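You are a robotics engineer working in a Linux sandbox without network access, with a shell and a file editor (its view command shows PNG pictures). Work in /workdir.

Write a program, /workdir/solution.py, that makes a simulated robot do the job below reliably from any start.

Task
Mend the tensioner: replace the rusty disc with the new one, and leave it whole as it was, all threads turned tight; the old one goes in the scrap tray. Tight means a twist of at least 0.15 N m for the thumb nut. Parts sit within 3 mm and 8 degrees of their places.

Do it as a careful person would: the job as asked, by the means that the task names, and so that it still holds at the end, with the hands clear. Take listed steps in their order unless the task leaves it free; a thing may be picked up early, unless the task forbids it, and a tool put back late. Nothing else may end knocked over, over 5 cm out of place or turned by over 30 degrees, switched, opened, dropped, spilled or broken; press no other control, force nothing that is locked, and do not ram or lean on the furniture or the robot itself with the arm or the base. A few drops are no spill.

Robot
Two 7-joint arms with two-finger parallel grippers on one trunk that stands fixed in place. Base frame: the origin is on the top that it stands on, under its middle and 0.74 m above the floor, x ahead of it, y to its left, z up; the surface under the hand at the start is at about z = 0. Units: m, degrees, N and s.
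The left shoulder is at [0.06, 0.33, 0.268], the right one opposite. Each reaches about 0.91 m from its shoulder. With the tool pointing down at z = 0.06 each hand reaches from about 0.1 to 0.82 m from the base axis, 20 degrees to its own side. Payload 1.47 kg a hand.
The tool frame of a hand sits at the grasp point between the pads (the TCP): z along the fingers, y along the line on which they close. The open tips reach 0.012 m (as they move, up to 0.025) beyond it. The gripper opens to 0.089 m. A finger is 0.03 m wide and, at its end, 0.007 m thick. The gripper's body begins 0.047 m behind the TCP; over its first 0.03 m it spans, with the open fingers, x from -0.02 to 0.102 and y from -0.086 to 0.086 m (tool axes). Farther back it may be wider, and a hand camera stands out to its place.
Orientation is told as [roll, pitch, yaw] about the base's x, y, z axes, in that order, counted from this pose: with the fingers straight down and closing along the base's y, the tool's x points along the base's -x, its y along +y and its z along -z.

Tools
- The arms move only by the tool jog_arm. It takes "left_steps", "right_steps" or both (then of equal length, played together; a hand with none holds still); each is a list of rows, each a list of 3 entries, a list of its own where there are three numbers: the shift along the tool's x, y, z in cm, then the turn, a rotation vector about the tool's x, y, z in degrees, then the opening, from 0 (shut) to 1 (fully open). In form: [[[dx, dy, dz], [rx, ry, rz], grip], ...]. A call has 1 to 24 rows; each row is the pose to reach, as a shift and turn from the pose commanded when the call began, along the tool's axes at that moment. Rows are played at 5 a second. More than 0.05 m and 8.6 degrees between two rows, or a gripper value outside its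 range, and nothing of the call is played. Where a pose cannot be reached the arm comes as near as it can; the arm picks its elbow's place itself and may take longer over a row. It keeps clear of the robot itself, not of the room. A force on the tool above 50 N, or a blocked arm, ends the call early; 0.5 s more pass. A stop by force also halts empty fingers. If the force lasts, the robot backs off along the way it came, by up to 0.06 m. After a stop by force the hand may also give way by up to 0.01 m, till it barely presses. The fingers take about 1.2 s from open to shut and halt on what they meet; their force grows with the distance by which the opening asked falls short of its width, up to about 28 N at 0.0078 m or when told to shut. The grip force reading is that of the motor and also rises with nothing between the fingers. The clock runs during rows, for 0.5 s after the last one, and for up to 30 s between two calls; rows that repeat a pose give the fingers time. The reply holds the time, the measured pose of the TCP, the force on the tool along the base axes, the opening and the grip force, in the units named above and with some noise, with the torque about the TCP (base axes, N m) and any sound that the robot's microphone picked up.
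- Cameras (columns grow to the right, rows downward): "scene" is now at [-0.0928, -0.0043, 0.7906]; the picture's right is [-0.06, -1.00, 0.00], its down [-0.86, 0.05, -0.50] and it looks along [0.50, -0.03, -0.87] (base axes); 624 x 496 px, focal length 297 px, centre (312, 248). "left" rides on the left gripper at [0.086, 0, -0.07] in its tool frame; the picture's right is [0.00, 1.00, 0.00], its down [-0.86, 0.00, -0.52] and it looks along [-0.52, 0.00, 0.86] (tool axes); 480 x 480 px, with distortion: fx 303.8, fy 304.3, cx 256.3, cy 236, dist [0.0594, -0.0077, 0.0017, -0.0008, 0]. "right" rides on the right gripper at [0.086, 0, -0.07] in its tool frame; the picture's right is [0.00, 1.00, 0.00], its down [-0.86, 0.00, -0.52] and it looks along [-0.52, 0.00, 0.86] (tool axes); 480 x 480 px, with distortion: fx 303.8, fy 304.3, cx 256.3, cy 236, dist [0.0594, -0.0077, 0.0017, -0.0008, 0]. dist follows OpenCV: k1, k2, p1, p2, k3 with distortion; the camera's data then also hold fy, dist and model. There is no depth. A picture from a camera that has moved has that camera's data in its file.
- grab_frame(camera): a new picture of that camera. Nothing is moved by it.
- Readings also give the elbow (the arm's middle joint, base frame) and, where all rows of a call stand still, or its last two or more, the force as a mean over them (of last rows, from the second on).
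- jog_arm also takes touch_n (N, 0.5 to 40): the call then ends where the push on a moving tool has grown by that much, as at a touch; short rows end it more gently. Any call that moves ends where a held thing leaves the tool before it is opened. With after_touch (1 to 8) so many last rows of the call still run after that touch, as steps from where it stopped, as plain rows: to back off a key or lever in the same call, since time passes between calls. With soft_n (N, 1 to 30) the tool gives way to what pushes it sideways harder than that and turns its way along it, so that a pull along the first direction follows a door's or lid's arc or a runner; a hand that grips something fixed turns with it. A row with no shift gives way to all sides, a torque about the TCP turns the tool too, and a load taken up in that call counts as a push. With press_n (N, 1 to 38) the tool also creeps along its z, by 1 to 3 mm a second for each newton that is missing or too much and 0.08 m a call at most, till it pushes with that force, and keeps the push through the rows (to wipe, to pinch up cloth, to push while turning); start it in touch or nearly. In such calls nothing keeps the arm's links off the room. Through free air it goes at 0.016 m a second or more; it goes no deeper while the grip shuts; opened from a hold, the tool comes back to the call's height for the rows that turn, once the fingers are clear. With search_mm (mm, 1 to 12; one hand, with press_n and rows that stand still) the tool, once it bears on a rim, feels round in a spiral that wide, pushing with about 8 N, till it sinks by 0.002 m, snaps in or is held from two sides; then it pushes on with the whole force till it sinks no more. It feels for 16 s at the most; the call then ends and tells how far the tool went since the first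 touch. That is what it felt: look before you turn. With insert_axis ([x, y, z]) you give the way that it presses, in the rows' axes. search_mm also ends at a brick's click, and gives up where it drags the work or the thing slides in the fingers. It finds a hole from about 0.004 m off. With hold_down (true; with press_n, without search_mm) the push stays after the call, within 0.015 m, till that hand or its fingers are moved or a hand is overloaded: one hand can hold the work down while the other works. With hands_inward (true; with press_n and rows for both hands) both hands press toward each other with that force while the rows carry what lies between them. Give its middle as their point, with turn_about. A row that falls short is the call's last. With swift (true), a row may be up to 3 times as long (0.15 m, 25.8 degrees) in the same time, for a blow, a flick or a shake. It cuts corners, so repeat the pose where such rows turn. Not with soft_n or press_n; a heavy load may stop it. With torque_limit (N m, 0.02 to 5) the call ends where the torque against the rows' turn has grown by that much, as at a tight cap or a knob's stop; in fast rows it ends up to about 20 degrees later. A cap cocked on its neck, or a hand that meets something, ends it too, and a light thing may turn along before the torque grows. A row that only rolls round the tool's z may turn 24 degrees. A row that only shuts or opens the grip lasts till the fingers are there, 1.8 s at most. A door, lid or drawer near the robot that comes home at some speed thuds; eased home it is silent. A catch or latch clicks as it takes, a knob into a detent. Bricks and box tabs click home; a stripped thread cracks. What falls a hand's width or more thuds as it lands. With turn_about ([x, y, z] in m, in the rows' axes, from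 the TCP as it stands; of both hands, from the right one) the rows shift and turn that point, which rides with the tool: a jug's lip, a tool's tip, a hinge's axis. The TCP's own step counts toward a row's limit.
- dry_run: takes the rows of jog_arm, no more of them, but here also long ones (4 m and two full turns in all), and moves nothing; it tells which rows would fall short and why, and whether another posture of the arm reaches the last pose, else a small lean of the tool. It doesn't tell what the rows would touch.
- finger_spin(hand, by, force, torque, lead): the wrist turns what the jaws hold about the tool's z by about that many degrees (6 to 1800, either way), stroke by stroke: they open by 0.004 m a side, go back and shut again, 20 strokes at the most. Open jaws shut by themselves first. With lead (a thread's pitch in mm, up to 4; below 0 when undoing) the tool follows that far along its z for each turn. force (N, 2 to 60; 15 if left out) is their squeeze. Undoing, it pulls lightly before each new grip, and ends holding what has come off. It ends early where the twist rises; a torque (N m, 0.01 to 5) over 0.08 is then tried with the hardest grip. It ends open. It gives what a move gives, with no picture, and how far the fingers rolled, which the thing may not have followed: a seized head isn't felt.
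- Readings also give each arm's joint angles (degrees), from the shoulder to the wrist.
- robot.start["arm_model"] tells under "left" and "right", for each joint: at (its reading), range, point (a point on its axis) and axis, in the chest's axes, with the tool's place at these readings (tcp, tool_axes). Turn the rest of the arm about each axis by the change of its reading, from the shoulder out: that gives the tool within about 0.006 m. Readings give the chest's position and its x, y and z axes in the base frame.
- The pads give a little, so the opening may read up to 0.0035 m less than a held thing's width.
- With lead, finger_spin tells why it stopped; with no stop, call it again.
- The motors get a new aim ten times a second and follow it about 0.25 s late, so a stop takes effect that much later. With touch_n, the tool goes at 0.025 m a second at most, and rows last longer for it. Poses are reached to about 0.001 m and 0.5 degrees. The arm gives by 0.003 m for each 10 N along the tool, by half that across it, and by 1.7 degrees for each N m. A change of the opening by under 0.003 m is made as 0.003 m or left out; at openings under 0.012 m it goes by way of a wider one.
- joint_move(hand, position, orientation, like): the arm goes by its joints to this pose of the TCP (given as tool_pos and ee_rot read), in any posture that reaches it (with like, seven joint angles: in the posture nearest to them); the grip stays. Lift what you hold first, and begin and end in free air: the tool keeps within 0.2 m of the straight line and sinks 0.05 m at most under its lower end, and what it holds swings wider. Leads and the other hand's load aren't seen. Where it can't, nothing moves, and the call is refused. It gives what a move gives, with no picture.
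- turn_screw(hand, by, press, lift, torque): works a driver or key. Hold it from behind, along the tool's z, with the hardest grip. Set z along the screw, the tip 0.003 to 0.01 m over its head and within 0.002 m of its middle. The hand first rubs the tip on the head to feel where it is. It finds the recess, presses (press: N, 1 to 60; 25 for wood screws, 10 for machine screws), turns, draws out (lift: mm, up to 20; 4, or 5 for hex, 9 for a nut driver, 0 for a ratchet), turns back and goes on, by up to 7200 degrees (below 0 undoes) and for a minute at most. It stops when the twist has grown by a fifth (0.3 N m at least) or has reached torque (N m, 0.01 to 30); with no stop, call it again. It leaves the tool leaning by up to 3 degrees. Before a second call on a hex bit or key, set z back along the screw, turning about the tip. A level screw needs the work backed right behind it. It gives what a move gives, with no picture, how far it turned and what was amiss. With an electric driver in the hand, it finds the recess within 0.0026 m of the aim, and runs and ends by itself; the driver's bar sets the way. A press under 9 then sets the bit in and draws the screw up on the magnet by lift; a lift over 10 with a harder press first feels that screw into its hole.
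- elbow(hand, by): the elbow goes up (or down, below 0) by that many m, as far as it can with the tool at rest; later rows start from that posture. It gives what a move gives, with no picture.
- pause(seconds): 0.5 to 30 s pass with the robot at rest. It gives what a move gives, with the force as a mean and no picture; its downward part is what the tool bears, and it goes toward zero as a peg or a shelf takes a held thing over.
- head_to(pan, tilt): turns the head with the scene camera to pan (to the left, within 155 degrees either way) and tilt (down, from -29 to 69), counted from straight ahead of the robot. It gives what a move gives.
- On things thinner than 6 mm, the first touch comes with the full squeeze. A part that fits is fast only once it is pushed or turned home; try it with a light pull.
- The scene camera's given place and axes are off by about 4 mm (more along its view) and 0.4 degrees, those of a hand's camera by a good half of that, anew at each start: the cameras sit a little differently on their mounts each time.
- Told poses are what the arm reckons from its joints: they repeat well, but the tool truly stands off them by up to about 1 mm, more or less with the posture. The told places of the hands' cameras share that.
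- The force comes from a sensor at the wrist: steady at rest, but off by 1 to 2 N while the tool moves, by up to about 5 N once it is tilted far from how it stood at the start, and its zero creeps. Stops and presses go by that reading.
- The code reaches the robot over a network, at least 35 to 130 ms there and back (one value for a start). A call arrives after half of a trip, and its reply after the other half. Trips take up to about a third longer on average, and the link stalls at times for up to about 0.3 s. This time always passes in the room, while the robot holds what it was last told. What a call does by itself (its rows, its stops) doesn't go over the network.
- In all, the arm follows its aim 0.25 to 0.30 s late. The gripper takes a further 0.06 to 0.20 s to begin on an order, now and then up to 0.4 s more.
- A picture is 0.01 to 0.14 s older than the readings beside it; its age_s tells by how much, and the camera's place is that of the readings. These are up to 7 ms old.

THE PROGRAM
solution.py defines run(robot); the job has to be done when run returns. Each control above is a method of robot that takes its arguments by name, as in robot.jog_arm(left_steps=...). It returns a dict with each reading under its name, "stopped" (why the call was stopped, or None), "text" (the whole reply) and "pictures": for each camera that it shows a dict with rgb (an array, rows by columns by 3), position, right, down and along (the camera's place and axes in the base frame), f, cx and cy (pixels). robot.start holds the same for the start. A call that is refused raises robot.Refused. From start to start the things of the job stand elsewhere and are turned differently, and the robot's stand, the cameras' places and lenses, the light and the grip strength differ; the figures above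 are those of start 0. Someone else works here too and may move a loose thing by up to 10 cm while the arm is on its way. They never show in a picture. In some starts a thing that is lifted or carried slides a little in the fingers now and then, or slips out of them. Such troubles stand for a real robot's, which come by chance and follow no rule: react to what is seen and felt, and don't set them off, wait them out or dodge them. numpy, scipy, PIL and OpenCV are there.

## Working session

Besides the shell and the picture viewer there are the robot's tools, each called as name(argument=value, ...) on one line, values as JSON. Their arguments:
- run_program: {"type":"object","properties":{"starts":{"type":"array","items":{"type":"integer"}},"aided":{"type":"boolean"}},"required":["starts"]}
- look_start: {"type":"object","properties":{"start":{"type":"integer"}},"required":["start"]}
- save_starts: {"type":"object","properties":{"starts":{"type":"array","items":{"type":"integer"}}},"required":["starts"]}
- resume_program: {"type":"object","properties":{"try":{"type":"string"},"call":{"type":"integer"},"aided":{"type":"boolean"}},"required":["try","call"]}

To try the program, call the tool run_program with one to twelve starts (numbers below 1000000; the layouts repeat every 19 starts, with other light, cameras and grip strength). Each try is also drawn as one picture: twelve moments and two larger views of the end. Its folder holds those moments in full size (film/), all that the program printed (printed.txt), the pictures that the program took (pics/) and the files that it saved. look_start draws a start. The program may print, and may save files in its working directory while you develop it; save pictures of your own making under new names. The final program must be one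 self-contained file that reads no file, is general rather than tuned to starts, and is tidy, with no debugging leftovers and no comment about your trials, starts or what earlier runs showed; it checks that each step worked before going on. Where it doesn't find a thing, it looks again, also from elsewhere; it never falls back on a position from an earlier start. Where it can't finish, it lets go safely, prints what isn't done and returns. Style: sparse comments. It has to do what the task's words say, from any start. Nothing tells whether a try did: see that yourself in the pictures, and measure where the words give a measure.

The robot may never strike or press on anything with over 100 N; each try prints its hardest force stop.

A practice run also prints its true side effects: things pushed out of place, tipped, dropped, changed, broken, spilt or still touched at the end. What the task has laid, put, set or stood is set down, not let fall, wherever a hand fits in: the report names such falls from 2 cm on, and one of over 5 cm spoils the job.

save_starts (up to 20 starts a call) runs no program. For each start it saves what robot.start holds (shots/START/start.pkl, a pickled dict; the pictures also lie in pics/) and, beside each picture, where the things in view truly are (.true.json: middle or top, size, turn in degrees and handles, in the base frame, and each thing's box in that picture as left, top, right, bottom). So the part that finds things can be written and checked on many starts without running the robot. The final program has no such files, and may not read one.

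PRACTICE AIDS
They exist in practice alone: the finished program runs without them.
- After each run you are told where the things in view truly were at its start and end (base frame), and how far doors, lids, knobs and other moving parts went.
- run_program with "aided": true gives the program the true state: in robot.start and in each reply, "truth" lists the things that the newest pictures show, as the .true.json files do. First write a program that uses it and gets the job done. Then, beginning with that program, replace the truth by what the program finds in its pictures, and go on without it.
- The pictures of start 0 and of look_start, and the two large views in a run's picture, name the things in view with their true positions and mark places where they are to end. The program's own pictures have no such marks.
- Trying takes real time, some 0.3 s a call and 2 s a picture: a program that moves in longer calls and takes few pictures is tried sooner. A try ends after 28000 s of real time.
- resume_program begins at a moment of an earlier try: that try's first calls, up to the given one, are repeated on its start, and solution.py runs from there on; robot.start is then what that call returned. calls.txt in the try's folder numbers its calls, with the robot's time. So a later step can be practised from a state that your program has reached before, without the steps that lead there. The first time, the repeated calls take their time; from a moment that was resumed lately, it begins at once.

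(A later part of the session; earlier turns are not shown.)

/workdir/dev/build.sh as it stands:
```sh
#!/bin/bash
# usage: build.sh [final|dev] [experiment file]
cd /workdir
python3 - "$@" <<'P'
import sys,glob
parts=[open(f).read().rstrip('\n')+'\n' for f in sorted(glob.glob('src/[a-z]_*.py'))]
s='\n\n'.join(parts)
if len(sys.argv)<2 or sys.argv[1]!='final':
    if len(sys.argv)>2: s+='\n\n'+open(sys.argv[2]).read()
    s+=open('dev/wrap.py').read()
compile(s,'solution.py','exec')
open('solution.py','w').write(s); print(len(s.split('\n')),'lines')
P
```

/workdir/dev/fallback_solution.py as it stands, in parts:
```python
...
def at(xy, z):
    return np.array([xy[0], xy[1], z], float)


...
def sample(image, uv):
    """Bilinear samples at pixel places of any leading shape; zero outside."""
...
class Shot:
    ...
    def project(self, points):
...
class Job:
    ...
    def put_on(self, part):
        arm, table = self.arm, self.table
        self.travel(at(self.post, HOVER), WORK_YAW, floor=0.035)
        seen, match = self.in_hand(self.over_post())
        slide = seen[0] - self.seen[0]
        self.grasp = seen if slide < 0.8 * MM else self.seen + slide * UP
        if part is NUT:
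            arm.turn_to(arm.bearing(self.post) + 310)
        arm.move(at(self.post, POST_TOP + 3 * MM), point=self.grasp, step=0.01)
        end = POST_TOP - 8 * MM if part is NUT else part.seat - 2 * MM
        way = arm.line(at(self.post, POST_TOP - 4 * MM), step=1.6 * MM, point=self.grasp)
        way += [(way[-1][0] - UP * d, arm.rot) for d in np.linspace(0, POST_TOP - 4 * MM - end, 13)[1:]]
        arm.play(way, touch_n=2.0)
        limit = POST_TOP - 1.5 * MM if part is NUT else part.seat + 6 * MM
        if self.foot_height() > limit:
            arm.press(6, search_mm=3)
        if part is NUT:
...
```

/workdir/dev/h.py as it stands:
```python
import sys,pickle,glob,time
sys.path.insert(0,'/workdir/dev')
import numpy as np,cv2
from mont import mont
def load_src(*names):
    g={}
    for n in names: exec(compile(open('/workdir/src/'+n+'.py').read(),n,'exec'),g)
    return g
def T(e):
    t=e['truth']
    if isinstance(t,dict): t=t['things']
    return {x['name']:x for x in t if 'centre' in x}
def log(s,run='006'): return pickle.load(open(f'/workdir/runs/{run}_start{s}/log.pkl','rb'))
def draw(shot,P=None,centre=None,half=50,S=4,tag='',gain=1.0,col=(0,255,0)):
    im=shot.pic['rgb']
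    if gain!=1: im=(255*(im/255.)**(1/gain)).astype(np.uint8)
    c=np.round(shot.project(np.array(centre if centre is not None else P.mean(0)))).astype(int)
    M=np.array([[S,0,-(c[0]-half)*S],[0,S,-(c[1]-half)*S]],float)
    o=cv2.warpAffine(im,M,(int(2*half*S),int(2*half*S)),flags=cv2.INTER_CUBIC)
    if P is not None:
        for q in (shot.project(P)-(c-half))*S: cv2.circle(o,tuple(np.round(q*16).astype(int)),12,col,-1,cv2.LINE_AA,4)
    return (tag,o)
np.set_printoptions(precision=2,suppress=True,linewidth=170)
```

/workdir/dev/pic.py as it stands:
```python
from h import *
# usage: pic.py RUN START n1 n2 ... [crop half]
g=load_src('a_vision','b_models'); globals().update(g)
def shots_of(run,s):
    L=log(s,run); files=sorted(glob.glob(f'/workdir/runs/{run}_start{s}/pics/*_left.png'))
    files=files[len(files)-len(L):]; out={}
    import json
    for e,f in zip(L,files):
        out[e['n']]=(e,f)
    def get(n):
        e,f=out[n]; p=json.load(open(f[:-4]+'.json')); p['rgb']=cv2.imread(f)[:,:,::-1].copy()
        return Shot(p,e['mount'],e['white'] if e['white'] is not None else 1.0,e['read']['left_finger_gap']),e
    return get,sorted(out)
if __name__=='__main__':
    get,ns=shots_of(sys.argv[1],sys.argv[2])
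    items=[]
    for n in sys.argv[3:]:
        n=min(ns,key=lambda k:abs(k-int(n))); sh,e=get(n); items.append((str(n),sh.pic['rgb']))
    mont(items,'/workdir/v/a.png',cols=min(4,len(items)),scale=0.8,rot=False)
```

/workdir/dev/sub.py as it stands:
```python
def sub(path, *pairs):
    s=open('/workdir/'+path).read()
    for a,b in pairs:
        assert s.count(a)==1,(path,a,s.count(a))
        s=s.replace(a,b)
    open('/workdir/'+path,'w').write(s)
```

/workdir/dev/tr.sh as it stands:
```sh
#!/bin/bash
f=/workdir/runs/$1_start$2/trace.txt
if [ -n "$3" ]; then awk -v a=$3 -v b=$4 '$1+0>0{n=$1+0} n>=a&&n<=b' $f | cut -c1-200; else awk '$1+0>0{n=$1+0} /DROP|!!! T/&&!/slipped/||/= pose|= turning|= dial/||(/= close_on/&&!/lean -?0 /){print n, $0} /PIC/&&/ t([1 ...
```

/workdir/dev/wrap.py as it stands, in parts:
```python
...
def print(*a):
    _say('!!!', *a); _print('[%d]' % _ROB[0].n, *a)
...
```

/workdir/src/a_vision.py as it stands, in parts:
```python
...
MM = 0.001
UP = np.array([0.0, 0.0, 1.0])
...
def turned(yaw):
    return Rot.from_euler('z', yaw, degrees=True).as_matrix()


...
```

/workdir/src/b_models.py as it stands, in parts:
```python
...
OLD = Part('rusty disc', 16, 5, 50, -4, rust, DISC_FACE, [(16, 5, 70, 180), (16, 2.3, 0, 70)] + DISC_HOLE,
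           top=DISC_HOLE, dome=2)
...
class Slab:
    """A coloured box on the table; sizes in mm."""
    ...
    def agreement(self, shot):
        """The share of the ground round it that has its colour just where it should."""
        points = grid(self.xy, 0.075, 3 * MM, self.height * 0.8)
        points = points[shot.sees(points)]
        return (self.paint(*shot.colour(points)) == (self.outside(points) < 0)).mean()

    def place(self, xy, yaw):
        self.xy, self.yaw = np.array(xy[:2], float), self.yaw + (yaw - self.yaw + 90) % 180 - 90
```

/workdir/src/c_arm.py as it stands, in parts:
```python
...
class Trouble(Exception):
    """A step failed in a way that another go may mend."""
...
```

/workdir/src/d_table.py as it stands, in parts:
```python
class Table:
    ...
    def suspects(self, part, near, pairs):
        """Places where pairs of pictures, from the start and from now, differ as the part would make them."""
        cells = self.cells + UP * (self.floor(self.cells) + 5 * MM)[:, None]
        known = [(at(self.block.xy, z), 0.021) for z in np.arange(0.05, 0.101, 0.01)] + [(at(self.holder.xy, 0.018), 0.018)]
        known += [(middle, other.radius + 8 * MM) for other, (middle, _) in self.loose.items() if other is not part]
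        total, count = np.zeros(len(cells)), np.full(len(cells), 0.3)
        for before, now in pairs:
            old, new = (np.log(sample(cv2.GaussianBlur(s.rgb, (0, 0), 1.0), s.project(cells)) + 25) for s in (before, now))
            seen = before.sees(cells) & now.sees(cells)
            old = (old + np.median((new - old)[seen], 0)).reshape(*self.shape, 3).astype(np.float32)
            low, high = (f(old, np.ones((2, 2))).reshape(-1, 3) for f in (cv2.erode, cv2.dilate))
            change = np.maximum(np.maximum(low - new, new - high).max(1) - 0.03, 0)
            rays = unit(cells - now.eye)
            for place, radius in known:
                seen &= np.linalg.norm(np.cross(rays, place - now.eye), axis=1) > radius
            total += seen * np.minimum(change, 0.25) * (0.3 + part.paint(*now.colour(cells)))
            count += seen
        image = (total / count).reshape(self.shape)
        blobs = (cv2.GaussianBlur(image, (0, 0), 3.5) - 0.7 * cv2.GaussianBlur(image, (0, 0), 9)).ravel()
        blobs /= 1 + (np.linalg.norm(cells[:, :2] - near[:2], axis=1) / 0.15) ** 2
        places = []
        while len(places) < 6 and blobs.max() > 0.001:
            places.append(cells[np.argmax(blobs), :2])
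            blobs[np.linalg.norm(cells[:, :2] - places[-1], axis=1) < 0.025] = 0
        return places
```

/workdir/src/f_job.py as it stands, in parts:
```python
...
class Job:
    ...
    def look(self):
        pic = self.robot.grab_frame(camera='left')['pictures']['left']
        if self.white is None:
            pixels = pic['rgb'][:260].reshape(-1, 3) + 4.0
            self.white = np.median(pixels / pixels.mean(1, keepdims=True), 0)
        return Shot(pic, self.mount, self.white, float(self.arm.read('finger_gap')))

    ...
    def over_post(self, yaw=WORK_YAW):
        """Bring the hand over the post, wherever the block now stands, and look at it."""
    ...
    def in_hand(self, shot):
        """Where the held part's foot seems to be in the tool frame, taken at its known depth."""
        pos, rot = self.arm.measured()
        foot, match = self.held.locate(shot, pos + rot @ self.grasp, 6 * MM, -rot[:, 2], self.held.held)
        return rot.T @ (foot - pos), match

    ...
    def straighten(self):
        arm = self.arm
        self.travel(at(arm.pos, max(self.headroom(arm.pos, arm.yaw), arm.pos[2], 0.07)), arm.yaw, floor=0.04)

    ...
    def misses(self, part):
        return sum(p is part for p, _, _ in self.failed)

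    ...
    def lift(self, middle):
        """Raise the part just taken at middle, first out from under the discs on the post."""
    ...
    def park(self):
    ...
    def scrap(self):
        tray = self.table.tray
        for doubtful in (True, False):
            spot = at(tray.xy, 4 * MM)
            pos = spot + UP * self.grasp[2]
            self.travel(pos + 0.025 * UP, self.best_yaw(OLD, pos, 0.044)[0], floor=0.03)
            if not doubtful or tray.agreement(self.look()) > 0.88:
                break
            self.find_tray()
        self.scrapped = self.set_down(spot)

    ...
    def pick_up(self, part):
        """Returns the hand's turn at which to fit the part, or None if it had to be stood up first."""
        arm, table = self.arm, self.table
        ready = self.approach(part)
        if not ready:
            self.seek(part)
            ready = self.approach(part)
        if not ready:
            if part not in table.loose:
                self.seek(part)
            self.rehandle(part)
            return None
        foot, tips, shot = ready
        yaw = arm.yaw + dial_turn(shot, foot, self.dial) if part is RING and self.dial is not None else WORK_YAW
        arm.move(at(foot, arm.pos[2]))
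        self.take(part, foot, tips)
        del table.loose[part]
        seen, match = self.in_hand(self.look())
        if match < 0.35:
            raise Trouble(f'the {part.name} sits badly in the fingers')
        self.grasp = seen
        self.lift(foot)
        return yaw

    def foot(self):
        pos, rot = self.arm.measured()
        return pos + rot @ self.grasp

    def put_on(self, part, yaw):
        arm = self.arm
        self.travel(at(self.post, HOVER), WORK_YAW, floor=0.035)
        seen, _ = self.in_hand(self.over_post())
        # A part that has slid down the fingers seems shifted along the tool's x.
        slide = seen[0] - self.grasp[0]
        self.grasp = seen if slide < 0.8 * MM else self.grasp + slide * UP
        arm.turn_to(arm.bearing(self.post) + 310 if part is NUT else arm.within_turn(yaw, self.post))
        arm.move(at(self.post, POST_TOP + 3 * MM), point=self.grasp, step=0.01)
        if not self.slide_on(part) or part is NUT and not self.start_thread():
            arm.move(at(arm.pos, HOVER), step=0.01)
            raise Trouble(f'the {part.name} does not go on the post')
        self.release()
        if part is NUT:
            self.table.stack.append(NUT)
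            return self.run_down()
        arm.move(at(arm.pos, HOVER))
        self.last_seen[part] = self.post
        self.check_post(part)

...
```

View /workdir/v/a.png

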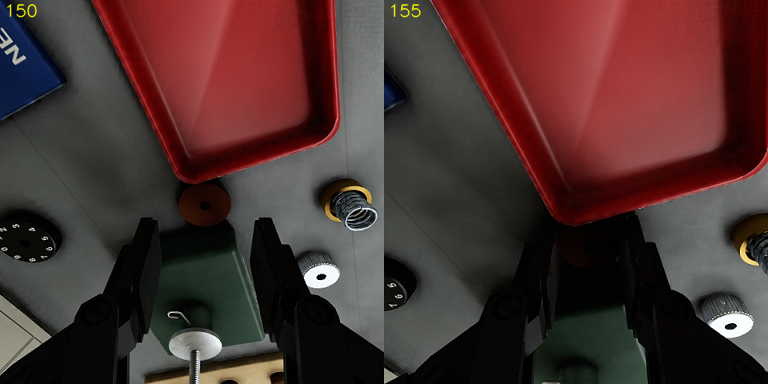

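```bash
cd /workdir/dev && cat > agree.py <<'P'
from pic import *
import re
for s in (15,17,18,3):
    get,ns=shots_of('032',s)
    for n in ns:
        sh,e=get(n)
        if e['where'][1]=='scrap':
            t=[x for x in e['truth'] if x['name']=='scrap tray' and 'centre' in x][0]
            tray=Slab('t',100,80,18,red); tray.place(t['centre'],t['yaw'])
            out=[]
            for d in (0,0.01,0.02,0.03,0.05):
                v=[]
                for a in range(0,360,45):
                    tray.xy=np.array(t['centre'][:2])+d*turned(a)[:2,0]; v.append(tray.agreement(sh))
                out.append('%.2f-%.2f'%(min(v),max(v)))
            print(s,out)
P
python3 agree.py; cd ..; grep -h "= in_hand" runs/02[0-9]_start*/trace.txt runs/03*/trace.txt | sed 's/.*, //; s/)//' | sort -g | awk '{a[NR]=$1} END{print NR; for(i=1;i<=40;i++) printf "%s ", a[i]; print ""}'
```

```text
15 ['0.92-0.92', '0.83-0.87', '0.72-0.82', '0.55-0.77', '0.36-0.68']
17 ['0.91-0.91', '0.83-0.88', '0.70-0.81', '0.55-0.76', '0.38-0.68']
18 ['0.91-0.91', '0.82-0.87', '0.69-0.80', '0.54-0.75', '0.36-0.69']
3 ['0.91-0.91', '0.82-0.88', '0.68-0.81', '0.53-0.75', '0.36-0.69']
359
-0.3214 -0.2751 -0.2614 -0.2421 -0.2291 -0.1965 -0.18 -0.1788 -0.1548 -0.1009 -0.06225 0.485 0.4899 0.4966 0.5263 0.5308 0.5419 0.5426 0.5443 0.5597 0.5612 0.5615 0.5751 0.5766 0.5771 0.5926 0.5928 0.593 0.5935 0.5937 0.5947 0.597 0.5983 0.5989 0.6013 0.6071 0.6079 0.6106 0.6111 0.6184 
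```

```bash
cd /workdir && python3 - <<'P'
import sys; sys.path.insert(0,'/workdir/dev')
from sub import sub
sub('src/f_job.py',
("tray.agreement(self.look()) > 0.88","tray.agreement(self.look()) > 0.84"),
("""        seen, match = self.in_hand(self.look())
        if match < 0.35:
            raise Trouble(f'the {part.name} sits badly in the fingers')
        self.grasp = seen
        self.lift(foot)
        return yaw
""",
"""        seen, match = self.in_hand(self.look())
        self.grasp = seen if match > 0.35 else self.grasp
        self.lift(foot)
        if match > 0.35 or part is OLD or self.misses(part) > 1:
            return yaw
        self.failed.append((part, arm.yaw, 0))
        self.straighten()
        self.park()
        return None
"""),
("""        \"\"\"Returns the hand's turn at which to fit the part, or None if it had to be stood up first.\"\"\"""",
"""        \"\"\"Returns the hand's turn at which to fit the part, or None if it had to be set down anew first.\"\"\""""),
("""        seen, _ = self.in_hand(self.over_post())
        # A part that has slid down the fingers seems shifted along the tool's x.
        slide = seen[0] - self.grasp[0]
        self.grasp = seen if slide < 0.8 * MM else self.grasp + slide * UP
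""",
"""        seen, match = self.in_hand(self.over_post())
        if match > 0.3:
            # A part that has slid down the fingers seems shifted along the tool's x.
            slide = seen[0] - self.grasp[0]
            self.grasp = seen if slide < 0.8 * MM else self.grasp + slide * UP
"""))
P
awk 'length>120{print FILENAME": "FNR": "length}' src/*.py; cat dev/x_slip.py
```

```text
src/d_table.py: 107: 124
src/d_table.py: 111: 123
_P_DROP, _P_TILT, _ONLY, _MAX = 0.45, 0.6, None, 2
def experiment(robot):
    rng = np.random.default_rng(int(abs(robot.start['left_tool_pos'][0]) * 1e4) + int(robot.start['pictures']['left']['rgb'].sum()) % 9973)
    follow, decided, count = Arm.follow, {}, [0]
    def nfollow(arm, way):
        job = _JOB[0]; names = [f.function for f in _inspect.stack(0)]
        if job.held and names[1] == 'travel' and 'rehandle' not in names and 'regroup' not in names and np.linalg.norm(way[-1][0][:2] - arm.pos[:2]) > 0.04:
            key = (job.held, 'put_on' in names)
            if key not in decided and count[0] < _MAX and (_ONLY is None or job.held.name in _ONLY):
                decided[key] = True
                if rng.random() < _P_DROP:
                    count[0] += 1
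                    arm.play(way[:rng.integers(1, len(way))])
                    tilt = rng.random() < _P_TILT
                    if tilt:
                        yaw = arm.bearing(arm.pos) + rng.uniform(70, 110)
                        arm.move(at(arm.pos, max(arm.pos[2], 0.145 if np.linalg.norm(arm.pos[:2] - job.post) < 0.12 else 0.1)))
                        arm.move(arm.pos, yaw); arm.move(arm.pos, yaw, rng.uniform(25, 60))
                    print('DROP', job.held.name, 'tilted' * tilt, _f(arm.pos - at(job.post, 0)))
                    w, g = arm.width, arm.gap
                    arm.fingers(w + 0.006); arm.fingers(g); arm.width = w
                    arm.play([(arm.pos, arm.rot)])
        return follow(arm, way)
    Arm.follow = nfollow
    _run(robot)
```

```bash
cd /workdir && python3 - <<'P'
import sys; sys.path.insert(0,'/workdir/dev')
from sub import sub
sub('src/d_table.py',
("""        known = [(at(self.block.xy, z), 0.021) for z in np.arange(0.05, 0.101, 0.01)] + [(at(self.holder.xy, 0.018), 0.018)]
""","""        known = [(at(self.block.xy, z), 0.021) for z in np.arange(0.05, 0.101, 0.01)]
        known.append((at(self.holder.xy, 0.018), 0.018))
"""),
("""            old, new = (np.log(sample(cv2.GaussianBlur(s.rgb, (0, 0), 1.0), s.project(cells)) + 25) for s in (before, now))
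""","""            old, new = (np.log(sample(cv2.GaussianBlur(shot.rgb, (0, 0), 1.0), shot.project(cells)) + 25)
                        for shot in (before, now))
"""))
P
bash dev/build.sh final && cp solution.py dev/fallback_solution.py && bash dev/build.sh dev
```

```text
1491 lines
1579 lines
```

run_program(starts=[74,75,76,77,78,79,80,81,82,83,84,85], aided=true)

```text
start 74: the program ran to its end; ended at 521 s after 290 calls; force stops 0; side effects: none; picture: runs/033_start74/film.png
truly, at the start (base frame, m): tensioner block middle [0.352, 0.06, 0.048], turned -47.0 degrees; new disc middle [0.382, -0.112, 0.019], turned -65.0 degrees; spring cup middle [0.352, 0.06, 0.059], turned -47.0 degrees; number ring middle [0.352, 0.06, 0.082], turned -47.0 degrees; thumb nut middle [0.352, 0.06, 0.093], turned -47.0 degrees; rusty disc middle [0.352, 0.06, 0.053], turned -47.0 degrees; scrap tray top [0.248, -0.083, 0.004], turned -90.0 degrees; tensioner leaflet middle [0.555, 0.16, 0.133], turned -91.0 degrees; spare disc holder middle [0.382, -0.112, 0.013], turned -65.0 degrees; parts board middle [0.308, 0.207, 0.013], turned 0.0 degrees; short frame clamp middle [0.388, 0.362, 0.007], turned -102.0 degrees; scrap tray middle [0.248, -0.083, 0.009], turned -90.0 degrees; long frame clamp middle [0.248, 0.362, 0.007], turned -2.0 degrees; patchwork strip middle [0.403, 0.537, 0.027], turned -90.0 degrees; border frame middle [0.263, 0.537, 0.018], turned -90.0 degrees
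truly, at the end (base frame, m): tensioner block middle [0.352, 0.06, 0.048], turned -47.0 degrees; new disc middle [0.352, 0.06, 0.052], turned -64.0 degrees; number ring middle [0.352, 0.06, 0.082], turned -47.0 degrees; thumb nut middle [0.352, 0.06, 0.093], turned -166.0 degrees; rusty disc middle [0.248, -0.086, 0.007], turned -57.0 degrees; scrap tray top [0.248, -0.083, 0.004], turned -90.0 degrees; scrap tray middle [0.248, -0.083, 0.009], turned -90.0 degrees; spare disc holder middle [0.382, -0.112, 0.013], turned -65.0 degrees; tensioner leaflet middle [0.555, 0.16, 0.133], turned -91.0 degrees; parts board middle [0.308, 0.207, 0.013], turned 0.0 degrees
END 520.8 True tight True scrapped True

start 75: the program ran to its end; ended at 436 s after 252 calls; force stops 0; side effects: none; picture: runs/033_start75/film.png
truly, at the start (base frame, m): tensioner block middle [0.215, 0.118, 0.048], turned -68.0 degrees; new disc middle [0.429, -0.053, 0.019], turned -92.0 degrees; number ring middle [0.215, 0.118, 0.082], turned -68.0 degrees; thumb nut middle [0.215, 0.118, 0.093], turned -68.0 degrees; scrap tray top [0.298, -0.033, 0.004], turned -90.0 degrees; tensioner leaflet middle [0.626, 0.128, 0.133], turned -88.0 degrees; short frame clamp middle [0.438, 0.412, 0.007], turned -102.0 degrees; spare disc holder middle [0.429, -0.053, 0.013], turned -92.0 degrees; long frame clamp middle [0.298, 0.412, 0.007], turned -2.0 degrees; parts board middle [0.358, 0.257, 0.013], turned 0.0 degrees; patchwork strip middle [0.453, 0.587, 0.027], turned -90.0 degrees; scrap tray middle [0.298, -0.033, 0.009], turned -90.0 degrees; border frame middle [0.313, 0.587, 0.018], turned -90.0 degrees
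truly, at the end (base frame, m): tensioner block middle [0.215, 0.118, 0.048], turned -67.0 degrees; number ring middle [0.216, 0.119, 0.082], turned -69.0 degrees; thumb nut middle [0.215, 0.118, 0.093], turned -177.0 degrees; rusty disc middle [0.295, -0.03, 0.007], turned -77.0 degrees; scrap tray top [0.298, -0.033, 0.004], turned -90.0 degrees; scrap tray middle [0.298, -0.033, 0.009], turned -90.0 degrees; spare disc holder middle [0.429, -0.053, 0.013], turned -92.0 degrees; tensioner leaflet middle [0.626, 0.128, 0.133], turned -88.0 degrees; parts board middle [0.358, 0.257, 0.013], turned 0.0 degrees
END 436.5 True tight True scrapped True

start 76: the program ran to its end; ended at 471 s after 274 calls; force stops 0; side effects: none; picture: runs/033_start76/film.png
truly, at the start (base frame, m): tensioner block middle [0.32, 0.036, 0.048], turned -100.0 degrees; new disc middle [0.422, -0.098, 0.019], turned -79.0 degrees; spring cup middle [0.32, 0.036, 0.059], turned -100.0 degrees; number ring middle [0.32, 0.036, 0.082], turned -100.0 degrees; thumb nut middle [0.32, 0.036, 0.093], turned -100.0 degrees; rusty disc middle [0.32, 0.036, 0.053], turned -100.0 degrees; scrap tray top [0.298, -0.133, 0.004], turned -90.0 degrees; parts board middle [0.358, 0.157, 0.013], turned 0.0 degrees; tensioner leaflet middle [0.586, -0.079, 0.133], turned -90.0 degrees; spare disc holder middle [0.422, -0.098, 0.013], turned -79.0 degrees; scrap tray middle [0.298, -0.133, 0.009], turned -90.0 degrees; long frame clamp middle [0.298, 0.312, 0.007], turned -2.0 degrees; short frame clamp middle [0.438, 0.312, 0.007], turned -102.0 degrees
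truly, at the end (base frame, m): tensioner block middle [0.319, 0.037, 0.048], turned -99.0 degrees; new disc middle [0.319, 0.037, 0.052], turned -80.0 degrees; spring cup middle [0.319, 0.037, 0.059], turned -100.0 degrees; tension spring middle [0.319, 0.036, 0.068], turned -96.0 degrees; number ring middle [0.319, 0.037, 0.082], turned -101.0 degrees; thumb nut middle [0.319, 0.037, 0.093], turned 144.0 degrees; rusty disc middle [0.301, -0.134, 0.007], turned -110.0 degrees; scrap tray top [0.298, -0.133, 0.004], turned -90.0 degrees; parts board middle [0.358, 0.157, 0.013], turned 0.0 degrees; spare disc holder middle [0.422, -0.098, 0.013], turned -79.0 degrees; scrap tray middle [0.298, -0.133, 0.009], turned -90.0 degrees; tensioner leaflet middle [0.586, -0.079, 0.133], turned -90.0 degrees; long frame clamp middle [0.298, 0.312, 0.007], turned -2.0 degrees; short frame clamp middle [0.438, 0.312, 0.007], turned -102.0 degrees
[195] T: Trouble the thumb nut does not go on the post
END 471.2 True tight True scrapped True

start 77: the program ran to its end; ended at 425 s after 246 calls; force stops 0; side effects: none; picture: runs/033_start77/film.png
truly, at the start (base frame, m): tensioner block middle [0.179, 0.044, 0.048], turned -75.0 degrees; new disc middle [0.316, 0.081, 0.019], turned -63.0 degrees; number ring middle [0.179, 0.044, 0.082], turned -75.0 degrees; thumb nut middle [0.179, 0.044, 0.093], turned -75.0 degrees; scrap tray top [0.298, -0.033, 0.004], turned -90.0 degrees; parts board middle [0.358, 0.257, 0.013], turned 0.0 degrees; tensioner leaflet middle [0.599, 0.138, 0.133], turned -86.0 degrees; scrap tray middle [0.298, -0.033, 0.009], turned -90.0 degrees; short frame clamp middle [0.438, 0.412, 0.007], turned -102.0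 degrees; long frame clamp middle [0.298, 0.412, 0.007], turned -2.0 degrees; spare disc holder middle [0.316, 0.081, 0.013], turned -63.0 degrees; patchwork strip middle [0.453, 0.587, 0.027], turned -90.0 degrees; border frame middle [0.313, 0.587, 0.018], turned -90.0 degrees
truly, at the end (base frame, m): tensioner block middle [0.179, 0.044, 0.048], turned -75.0 degrees; new disc middle [0.179, 0.044, 0.052], turned -62.0 degrees; spring cup middle [0.179, 0.044, 0.059], turned -76.0 degrees; number ring middle [0.179, 0.043, 0.082], turned -76.0 degrees; thumb nut middle [0.179, 0.044, 0.093], turned 170.0 degrees; rusty disc middle [0.3, -0.035, 0.007], turned -85.0 degrees; scrap tray top [0.298, -0.033, 0.004], turned -90.0 degrees; spare disc holder middle [0.316, 0.081, 0.013], turned -63.0 degrees; scrap tray middle [0.298, -0.033, 0.009], turned -90.0 degrees; tensioner leaflet middle [0.599, 0.138, 0.133], turned -86.0 degrees; parts board middle [0.358, 0.257, 0.013], turned 0.0 degrees
END 425.2 True tight True scrapped True

start 78: the program ran to its end; ended at 421 s after 241 calls; force stops 0; side effects: none; picture: runs/033_start78/film.png
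truly, at the start (base frame, m): tensioner block middle [0.396, 0.058, 0.048], turned -61.0 degrees; new disc middle [0.447, -0.103, 0.019], turned -93.0 degrees; spring cup middle [0.395, 0.058, 0.059], turned -61.0 degrees; number ring middle [0.395, 0.058, 0.082], turned -61.0 degrees; thumb nut middle [0.396, 0.058, 0.093], turned -61.0 degrees; rusty disc middle [0.395, 0.058, 0.053], turned -61.0 degrees; scrap tray top [0.298, -0.083, 0.004], turned -90.0 degrees; parts board middle [0.358, 0.207, 0.013], turned 0.0 degrees; short frame clamp middle [0.438, 0.362, 0.007], turned -102.0 degrees; long frame clamp middle [0.298, 0.362, 0.007], turned -2.0 degrees; scrap tray middle [0.298, -0.083, 0.009], turned -90.0 degrees; tensioner leaflet middle [0.618, 0.008, 0.133], turned -87.0 degrees; spare disc holder middle [0.447, -0.103, 0.013], turned -93.0 degrees; patchwork strip middle [0.453, 0.537, 0.027], turned -90.0 degrees; border frame middle [0.313, 0.537, 0.018], turned -90.0 degrees
truly, at the end (base frame, m): tensioner block middle [0.395, 0.058, 0.048], turned -62.0 degrees; new disc middle [0.395, 0.058, 0.053], turned -92.0 degrees; spring cup middle [0.395, 0.058, 0.059], turned -63.0 degrees; tension spring middle [0.394, 0.059, 0.068], turned -63.0 degrees; number ring middle [0.396, 0.057, 0.082], turned -63.0 degrees; thumb nut middle [0.395, 0.058, 0.093], turned -147.0 degrees; rusty disc middle [0.301, -0.086, 0.007], turned -71.0 degrees; scrap tray top [0.298, -0.083, 0.004], turned -90.0 degrees; scrap tray middle [0.298, -0.083, 0.009], turned -90.0 degrees; spare disc holder middle [0.447, -0.103, 0.013], turned -93.0 degrees; tensioner leaflet middle [0.618, 0.008, 0.133], turned -87.0 degrees; parts board middle [0.358, 0.207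, 0.013], turned 0.0 degrees
END 421.1 True tight True scrapped True

start 79: the program ran to its end; ended at 416 s after 250 calls; force stops 0; side effects: none; picture: runs/033_start79/film.png
truly, at the start (base frame, m): tensioner block middle [0.328, 0.053, 0.048], turned -122.0 degrees; new disc middle [0.368, -0.12, 0.019], turned -80.0 degrees; spring cup middle [0.328, 0.053, 0.059], turned -122.0 degrees; number ring middle [0.328, 0.053, 0.082], turned -122.0 degrees; thumb nut middle [0.328, 0.053, 0.093], turned -122.0 degrees; rusty disc middle [0.328, 0.053, 0.053], turned -122.0 degrees; scrap tray top [0.248, -0.083, 0.004], turned -90.0 degrees; parts board middle [0.308, 0.207, 0.013], turned 0.0 degrees; tensioner leaflet middle [0.566, -0.018, 0.133], turned -87.0 degrees; short frame clamp middle [0.388, 0.362, 0.007], turned -102.0 degrees; spare disc holder middle [0.368, -0.12, 0.013], turned -80.0 degrees; scrap tray middle [0.248, -0.083, 0.009], turned -90.0 degrees; long frame clamp middle [0.248, 0.362, 0.007], turned -2.0 degrees; patchwork strip middle [0.403, 0.537, 0.027], turned -90.0 degrees
truly, at the end (base frame, m): tensioner block middle [0.328, 0.053, 0.048], turned -122.0 degrees; new disc middle [0.328, 0.053, 0.052], turned -85.0 degrees; spring cup middle [0.328, 0.053, 0.059], turned -121.0 degrees; tension spring middle [0.328, 0.053, 0.068], turned -122.0 degrees; number ring middle [0.328, 0.053, 0.082], turned -122.0 degrees; thumb nut middle [0.328, 0.053, 0.093], turned 144.0 degrees; rusty disc middle [0.247, -0.086, 0.007], turned -131.0 degrees; scrap tray top [0.248, -0.083, 0.004], turned -90.0 degrees; tensioner leaflet middle [0.566, -0.018, 0.133], turned -87.0 degrees; scrap tray middle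 [0.248, -0.083, 0.009], turned -90.0 degrees; spare disc holder middle [0.368, -0.12, 0.013], turned -80.0 degrees; parts board middle [0.308, 0.207, 0.013], turned 0.0 degrees
END 415.7 True tight True scrapped True

start 80: the program ran to its end; ended at 646 s after 344 calls; force stops 0; side effects: none; picture: runs/033_start80/film.png
truly, at the start (base frame, m): tensioner block middle [0.344, 0.1, 0.048], turned -120.0 degrees; new disc middle [0.404, -0.091, 0.019], turned -56.0 degrees; spring cup middle [0.344, 0.1, 0.059], turned -120.0 degrees; number ring middle [0.344, 0.1, 0.082], turned -120.0 degrees; thumb nut middle [0.344, 0.1, 0.093], turned -120.0 degrees; rusty disc middle [0.344, 0.1, 0.053], turned -120.0 degrees; scrap tray top [0.298, -0.033, 0.004], turned -90.0 degrees; spare disc holder middle [0.404, -0.091, 0.013], turned -56.0 degrees; scrap tray middle [0.298, -0.033, 0.009], turned -90.0 degrees; parts board middle [0.358, 0.257, 0.013], turned 0.0 degrees; short frame clamp middle [0.438, 0.412, 0.007], turned -102.0 degrees; long frame clamp middle [0.298, 0.412, 0.007], turned -2.0 degrees; tensioner leaflet middle [0.622, 0.14, 0.133], turned -90.0 degrees; patchwork strip middle [0.453, 0.587, 0.027], turned -90.0 degrees; border frame middle [0.313, 0.587, 0.018], turned -90.0 degrees
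truly, at the end (base frame, m): tensioner block middle [0.342, 0.101, 0.048], turned -121.0 degrees; new disc middle [0.342, 0.101, 0.052], turned -56.0 degrees; spring cup middle [0.342, 0.102, 0.059], turned -121.0 degrees; tension spring middle [0.342, 0.102, 0.068], turned -121.0 degrees; number ring middle [0.342, 0.101, 0.082], turned -121.0 degrees; thumb nut middle [0.342, 0.101, 0.093], turned -121.0 degrees; rusty disc middle [0.299, -0.033, 0.007], turned -129.0 degrees; scrap tray top [0.298, -0.033, 0.004], turned -90.0 degrees; scrap tray middle [0.298, -0.033, 0.009], turned -90.0 degrees; spare disc holder middle [0.404, -0.091, 0.013], turned -56.0 degrees; tensioner leaflet middle [0.622, 0.14, 0.133], turned -90.0 degrees; parts board middle [0.358, 0.257, 0.013], turned 0.0 degrees
[241] T: Trouble the thumb nut does not go on the post
[269] T: Trouble the thumb nut does not go on the post
END 646.1 True tight True scrapped True

start 81: the program ran to its end; ended at 433 s after 255 calls; force stops 0; side effects: none; picture: runs/033_start81/film.png
truly, at the start (base frame, m): tensioner block middle [0.313, 0.057, 0.048], turned -93.0 degrees; new disc middle [0.358, -0.127, 0.019], turned -84.0 degrees; spring cup middle [0.313, 0.057, 0.059], turned -93.0 degrees; number ring middle [0.313, 0.057, 0.082], turned -93.0 degrees; thumb nut middle [0.313, 0.057, 0.093], turned -93.0 degrees; rusty disc middle [0.313, 0.057, 0.053], turned -93.0 degrees; scrap tray top [0.248, -0.083, 0.004], turned -90.0 degrees; tensioner leaflet middle [0.55, 0.059, 0.133], turned -91.0 degrees; spare disc holder middle [0.358, -0.127, 0.013], turned -84.0 degrees; parts board middle [0.308, 0.207, 0.013], turned 0.0 degrees; short frame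 clamp middle [0.388, 0.362, 0.007], turned -102.0 degrees; scrap tray middle [0.248, -0.083, 0.009], turned -90.0 degrees; long frame clamp middle [0.248, 0.362, 0.007], turned -2.0 degrees; patchwork strip middle [0.403, 0.537, 0.027], turned -90.0 degrees
truly, at the end (base frame, m): tensioner block middle [0.313, 0.058, 0.048], turned -93.0 degrees; new disc middle [0.312, 0.058, 0.052], turned -85.0 degrees; spring cup middle [0.312, 0.057, 0.059], turned -93.0 degrees; tension spring middle [0.313, 0.056, 0.068], turned -104.0 degrees; number ring middle [0.312, 0.058, 0.082], turned -93.0 degrees; thumb nut middle [0.313, 0.058, 0.093], turned 178.0 degrees; rusty disc middle [0.246, -0.082, 0.007], turned -102.0 degrees; scrap tray top [0.248, -0.083, 0.004], turned -90.0 degrees; tensioner leaflet middle [0.55, 0.059, 0.133], turned -91.0 degrees; scrap tray middle [0.248, -0.083, 0.009], turned -90.0 degrees; spare disc holder middle [0.358, -0.127, 0.013], turned -84.0 degrees; parts board middle [0.308, 0.207, 0.013], turned 0.0 degrees
END 433.3 True tight True scrapped True

start 82: the program ran to its end; ended at 441 s after 250 calls; force stops 0; side effects: none; picture: runs/033_start82/film.png
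truly, at the start (base frame, m): tensioner block middle [0.303, 0.065, 0.048], turned -112.0 degrees; new disc middle [0.365, -0.103, 0.019], turned -127.0 degrees; spring cup middle [0.303, 0.065, 0.059], turned -112.0 degrees; number ring middle [0.303, 0.065, 0.082], turned -112.0 degrees; thumb nut middle [0.303, 0.065, 0.093], turned -112.0 degrees; rusty disc middle [0.303, 0.065, 0.053], turned -112.0 degrees; scrap tray top [0.248, -0.083, 0.004], turned -90.0 degrees; spare disc holder middle [0.365, -0.103, 0.013], turned -127.0 degrees; tensioner leaflet middle [0.569, -0.027, 0.133], turned -92.0 degrees; scrap tray middle [0.248, -0.083, 0.009], turned -90.0 degrees; parts board middle [0.308, 0.207, 0.013], turned 0.0 degrees; short frame clamp middle [0.388, 0.362, 0.007], turned -102.0 degrees; long frame clamp middle [0.248, 0.362, 0.007], turned -2.0 degrees; patchwork strip middle [0.403, 0.537, 0.027], turned -90.0 degrees; border frame middle [0.263, 0.537, 0.018], turned -90.0 degrees
truly, at the end (base frame, m): tensioner block middle [0.303, 0.065, 0.048], turned -112.0 degrees; new disc middle [0.303, 0.065, 0.052], turned -127.0 degrees; spring cup middle [0.303, 0.065, 0.059], turned -113.0 degrees; tension spring middle [0.303, 0.065, 0.068], turned -113.0 degrees; number ring middle [0.303, 0.065, 0.082], turned 68.0 degrees; thumb nut middle [0.303, 0.065, 0.093], turned 144.0 degrees; rusty disc middle [0.248, -0.082, 0.007], turned -123.0 degrees; scrap tray top [0.248, -0.083, 0.004], turned -90.0 degrees; tensioner leaflet middle [0.569, -0.027, 0.133], turned -92.0 degrees; spare disc holder middle [0.365, -0.103, 0.013], turned -127.0 degrees; scrap tray middle [0.248, -0.083, 0.009], turned -90.0 degrees; parts board middle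 [0.308, 0.207, 0.013], turned 0.0 degrees
END 441.2 True tight True scrapped True

start 83: the program ran to its end; ended at 436 s after 246 calls; force stops 0; side effects: none; picture: runs/033_start83/film.png
truly, at the start (base frame, m): tensioner block middle [0.313, 0.128, 0.048], turned -56.0 degrees; new disc middle [0.387, -0.003, 0.019], turned -112.0 degrees; number ring middle [0.313, 0.128, 0.082], turned -56.0 degrees; thumb nut middle [0.313, 0.128, 0.093], turned -56.0 degrees; rusty disc middle [0.313, 0.128, 0.053], turned -56.0 degrees; scrap tray top [0.248, -0.033, 0.004], turned -90.0 degrees; short frame clamp middle [0.388, 0.412, 0.007], turned -102.0 degrees; tensioner leaflet middle [0.569, 0.118, 0.133], turned -90.0 degrees; parts board middle [0.308, 0.257, 0.013], turned 0.0 degrees; long frame clamp middle [0.248, 0.412, 0.007], turned -2.0 degrees; spare disc holder middle [0.387, -0.003, 0.013], turned -112.0 degrees; patchwork strip middle [0.403, 0.587, 0.027], turned -90.0 degrees; border frame middle [0.263, 0.587, 0.018], turned -90.0 degrees; scrap tray middle [0.248, -0.033, 0.009], turned -90.0 degrees
truly, at the end (base frame, m): tensioner block middle [0.313, 0.128, 0.048], turned -56.0 degrees; new disc middle [0.313, 0.128, 0.052], turned -114.0 degrees; spring cup middle [0.313, 0.127, 0.059], turned -56.0 degrees; tension spring middle [0.313, 0.127, 0.068], turned -56.0 degrees; number ring middle [0.313, 0.128, 0.082], turned -57.0 degrees; thumb nut middle [0.313, 0.128, 0.093], turned -162.0 degrees; rusty disc middle [0.246, -0.034, 0.007], turned -65.0 degrees; scrap tray top [0.248, -0.033, 0.004], turned -90.0 degrees; spare disc holder middle [0.387, -0.003, 0.013], turned -112.0 degrees; scrap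 tray middle [0.248, -0.033, 0.009], turned -90.0 degrees; tensioner leaflet middle [0.569, 0.118, 0.133], turned -90.0 degrees; parts board middle [0.308, 0.257, 0.013], turned 0.0 degrees
END 436.3 True tight True scrapped True

start 84: the program ran to its end; ended at 426 s after 241 calls; force stops 0; side effects: none; picture: runs/033_start84/film.png
truly, at the start (base frame, m): tensioner block middle [0.315, 0.077, 0.048], turned -125.0 degrees; new disc middle [0.332, -0.051, 0.019], turned -74.0 degrees; spring cup middle [0.315, 0.077, 0.059], turned -125.0 degrees; number ring middle [0.315, 0.077, 0.082], turned -125.0 degrees; thumb nut middle [0.315, 0.077, 0.093], turned -125.0 degrees; rusty disc middle [0.315, 0.077, 0.053], turned -125.0 degrees; scrap tray top [0.198, -0.083, 0.004], turned -90.0 degrees; tensioner leaflet middle [0.519, 0.043, 0.133], turned -88.0 degrees; short frame clamp middle [0.338, 0.362, 0.007], turned -102.0 degrees; spare disc holder middle [0.332, -0.051, 0.013], turned -74.0 degrees; parts board middle [0.258, 0.207, 0.013], turned 0.0 degrees; patchwork strip middle [0.353, 0.537, 0.027], turned -90.0 degrees; long frame clamp middle [0.198, 0.362, 0.007], turned -2.0 degrees; scrap tray middle [0.198, -0.083, 0.009], turned -90.0 degrees
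truly, at the end (base frame, m): tensioner block middle [0.315, 0.077, 0.048], turned -125.0 degrees; number ring middle [0.315, 0.076, 0.082], turned -125.0 degrees; thumb nut middle [0.315, 0.077, 0.093], turned -120.0 degrees; rusty disc middle [0.198, -0.082, 0.007], turned -135.0 degrees; scrap tray top [0.198, -0.083, 0.004], turned -90.0 degrees; tensioner leaflet middle [0.519, 0.043, 0.133], turned -88.0 degrees; spare disc holder middle [0.332, -0.051, 0.013], turned -74.0 degrees; scrap tray middle [0.198, -0.083, 0.009], turned -90.0 degrees; parts board middle [0.258, 0.207, 0.013], turned 0.0 degrees; short frame clamp middle [0.338, 0.362, 0.007], turned -102.0 degrees
END 426.0 True tight True scrapped True

start 85: the program ran to its end; ended at 410 s after 242 calls; force stops 0; side effects: none; picture: runs/033_start85/film.png
truly, at the start (base frame, m): tensioner block middle [0.335, 0.034, 0.048], turned -127.0 degrees; new disc middle [0.419, -0.115, 0.019], turned -113.0 degrees; spring cup middle [0.335, 0.034, 0.059], turned -127.0 degrees; number ring middle [0.335, 0.034, 0.082], turned -127.0 degrees; thumb nut middle [0.335, 0.034, 0.093], turned -127.0 degrees; rusty disc middle [0.335, 0.034, 0.053], turned -127.0 degrees; scrap tray top [0.298, -0.133, 0.004], turned -90.0 degrees; parts board middle [0.358, 0.157, 0.013], turned 0.0 degrees; spare disc holder middle [0.419, -0.115, 0.013], turned -113.0 degrees; short frame clamp middle [0.438, 0.312, 0.007], turned -102.0 degrees; tensioner leaflet middle [0.592, 0.0, 0.133], turned -91.0 degrees; long frame clamp middle [0.298, 0.312, 0.007], turned -2.0 degrees; scrap tray middle [0.298, -0.133, 0.009], turned -90.0 degrees; patchwork strip middle [0.453, 0.487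, 0.027], turned -90.0 degrees; border frame middle [0.313, 0.487, 0.018], turned -90.0 degrees
truly, at the end (base frame, m): tensioner block middle [0.335, 0.034, 0.048], turned -127.0 degrees; new disc middle [0.336, 0.033, 0.052], turned -85.0 degrees; spring cup middle [0.335, 0.033, 0.059], turned -128.0 degrees; tension spring middle [0.335, 0.033, 0.068], turned -128.0 degrees; number ring middle [0.335, 0.034, 0.082], turned -128.0 degrees; thumb nut middle [0.335, 0.034, 0.093], turned -126.0 degrees; rusty disc middle [0.301, -0.136, 0.007], turned -137.0 degrees; scrap tray top [0.298, -0.133, 0.004], turned -90.0 degrees; parts board middle [0.358, 0.157, 0.013], turned 0.0 degrees; tensioner leaflet middle [0.592, 0.0, 0.133], turned -91.0 degrees; spare disc holder middle [0.419, -0.115, 0.013], turned -113.0 degrees; scrap tray middle [0.298, -0.133, 0.009], turned -90.0 degrees; long frame clamp middle [0.298, 0.312, 0.007], turned -2.0 degrees; short frame clamp middle [0.438, 0.312, 0.007], turned -102.0 degrees
END 409.6 True tight True scrapped True
```

```bash
cd /workdir && for s in 74 75 76 77 78 79 80 81 82 83 84 85; do echo "$s $(grep -h '= twist\|= dial_turn' runs/033_start$s/trace.txt | tr -s ' ' | tr '\n' ' ')"; done; bash dev/tr.sh 033 76 184 200 | cut -c1-190; echo; bash dev/tr.sh 033 80 232 242 | cut -c1-190
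```

```text
74  = dial_turn () 1  = twist () 0.27 
75  = dial_turn () 0  = twist () 0.3 
76  = dial_turn () 0  = twist () 0.14  = twist () 0.29 
77  = dial_turn () 0  = twist () 0.28 
78  = dial_turn () 0  = twist () 0.31 
79  = dial_turn () 0  = twist () 0.33 
80  = dial_turn () 0  = twist () 0.36 
81  = dial_turn () 0  = twist () 0.27 
82  = dial_turn () 181  = twist () 0.27 
83  = dial_turn () 359  = twist () 0.28 
84  = dial_turn () 0  = twist () 0.25 
85  = dial_turn () 0  = twist () 0.26 
184 291.0 feel<close_on<take [233.7  52.6  27.8] [0.1, 0.2, 19.8] F [-0.3, -0.2, 0.3] T 0.01 g 0.0384 q3 37 q7 -103  e[-0.2  0.3  0.4]
185 292.4 fingers<grip<close_on [233.7  52.6  27.8] [0.1, 0.2, 19.8] F [-0.2, -0.4, 0.2] T 0.01 g 0.0224 q3 37 q7 -103  e[-0.2  0.3  0.4]
186 PIC pick_up 
      = locate (thumb nut) ([233.1  52.8   0. ], 0.88)
      = in_hand () ([ 0.4  0.4 27.8], 0.88)
187 294.0 lift<pick_up [233.4  52.5  47.3] [0.1, 0.2, 19.8] F [-0.4, 0.1, -0.2] T 0.0 g 0.0224 q3 36 q7 -108  e[-0.5  0.2 -0.1]
188 297.4 travel<put_on [321.2  37.3 134.8] [0.1, 0.2, 19.8] F [-0.2, -0.2, -0.3] T 0.0 g 0.0224 q3 29 q7 -116  e[ 0.4  0.1 -0.2]
189 PIC over_post<put_on thumb nut [321  37 113] y-93 t0
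      = find_post () ([320.8  36.8], 0.9542)
      = locate (thumb nut) ([320.8  37.6 107. ], 0.7432)
      = in_hand () ([ 0.2  0.3 27.8], 0.7432)
190 300.5 roll<turn_to<put_on [321.1  37.  135. ] [0.1, 0.1, -98.4] F [0.0, -0.3, 0.4] T 0.0 g 0.0224 q3 59 q7 117  e[ 0.3 -0.2  0. ]
191 301.5 put_on [320.1  36.5 126.7] [0.0, 0.1, -98.4] F [-0.5, -0.1, -0.1] T 0.0 g 0.0224 q3 60 q7 118  e[-0.3 -0.4 -0.1]
192 302.9 slide_on<put_on [320.5  36.6 123.9] [0.1, 0.1, -98.4] F [-0.2, -1.2, 0.1] T 0.0 g 0.0224 q3 61 q7 119 stopped in row 4: touch; =line
193 304.0 slide_on<put_on [320.5  36.6 123.9] [0.1, 0.1, -98.4] F [-0.5, -0.3, 0.6] T 0.0 g 0.0224 q3 61 q7 119 stopped in row 2: touch; =line
194 312.3 press<slide_on<put_on [320.5  36.5 123.5] [-0.2, 0.1, -98.3] F [-0.6, -0.3, 1.2] T 0.01 g 0.0224 q3 61 q7 119 went: [0.0, 0.0, -0.0004] | stopped in row 4: sank; =meas
195 313.5 put_on [320.6  36.4 134.9] [-0.3, 0.1, -98.3] F [-0.5, 0.0, 0.0] T -0.01 g 0.0224 q3 59 q7 118  e[ 0.1 -0.1 -0.1]
!!! T: Trouble the thumb nut does not go on the post
196 318.1 travel<park<regroup [274.2  45.  119.9] [0.1, 0.1, 130.6] F [-0.4, -0.2, 0.1] T 0.0 g 0.0224 q3 37 q7 -6  e[ 0.5  0.2 -0. ]
197 322.3 travel<park<regroup [234.7  51.7  77.6] [-0.1, -0.1, 20.2] F [-0.3, -0.2, -0.1] T 0.0 g 0.0224 q3 25 q7 -108  e[ 0.4 -0.  -0.2]
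198 PIC park<regroup thumb nut [234  51  52] y-93 t1
199 324.8 feel<lower<set_down [234.1  51.9  34.8] [-0.1, -0.1, 20.2] F [-0.4, -0.4, 0.0] T 0.0 g 0.0224 q3 26 q7 -103  e[-0.2  0.2 -0. ]
200 326.4 feel<lower<set_down [234.6  52.1  31.6] [-0.1, -0.1, 20.2] F [-0.4, 0.0, 0.2] T 0.0 g 0.0224 q3 26 q7 -103 stopped in row 5: touch; =line

232 406.9 lift<pick_up [153.1 154.2  47.6] [0.0, 0.1, 20.1] F [0.1, -0.2, -0.4] T -0.02 g 0.0226 q3 -37 q7 -74  e[-0.1  0.2 -0.1]
233 411.7 travel<put_on [344.7 100.7 134.6] [0.1, 0.1, 20.1] F [-0.2, -0.2, -0.3] T -0.01 g 0.0226 q3 -57 q7 -102  e[ 0.5  0.3 -0.4]
234 412.6 travel<put_on [344.3 100.4 135.4] [0.0, 0.1, 20.1] F [-0.3, -0.2, -0.5] T -0.01 g 0.0226 q3 -57 q7 -102  e[ 0.1 -0.   0.4]
235 PIC over_post<put_on thumb nut [344 100 113] y-2 t0
      = find_post () ([343.8 100.6], 0.953)
      = locate (thumb nut) ([343.8 100.2 107.8], 0.6486)
      = in_hand () ([ 0.5 -0.1 27.6], 0.6486)
236 415.8 roll<turn_to<put_on [344.1 100.2 134.9] [0.1, -0.1, -89.1] F [-0.1, 0.2, -0.3] T -0.01 g 0.0226 q3 -18 q7 134  e[-0.1 -0.2 -0.1]
237 416.9 put_on [344.  100.2 126.8] [0.1, -0.1, -89.1] F [0.0, -0.2, 0.3] T -0.01 g 0.0226 q3 -18 q7 134  e[-0.1  0.2  0.2]
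238 418.4 slide_on<put_on [344.3 100.2 122.9] [0.1, 0.0, -89.1] F [0.0, 0.3, 0.4] T 0.0 g 0.0226 q3 -18 q7 133 stopped in row 4: touch; =line
239 419.6 slide_on<put_on [344.3 100.2 122.9] [0.1, -0.1, -89.1] F [0.2, 0.1, 0.4] T -0.01 g 0.0226 q3 -18 q7 133 stopped in row 3: touch; =line
240 432.3 press<slide_on<put_on [343.6 100.9 122.3] [0.2, -1.4, -89.1] F [1.1, -1.2, -0.6] T 0.0 g 0.0226 q3 -17 q7 132 went: [-0.0003, 0.0005, -0.0006] | stopped in row 4: sank; =meas
241 433.6 put_on [343.4 100.4 135.3] [0.3, -1.3, -89.1] F [0.0, -0.2, -0.1] T -0.02 g 0.0226 q3 -16 q7 132  e[-0.2 -0.5  0.3]
!!! T: Trouble the thumb nut does not go on the post
242 438.4 travel<park<regroup [288.8  98.6 108.2] [-0.1, -0.8, 138.5] F [-0.1, -0.2, -0.6] T -0.01 g 0.0226 q3 -30 q7 14  e[-0.4  0.2  0.1]
```

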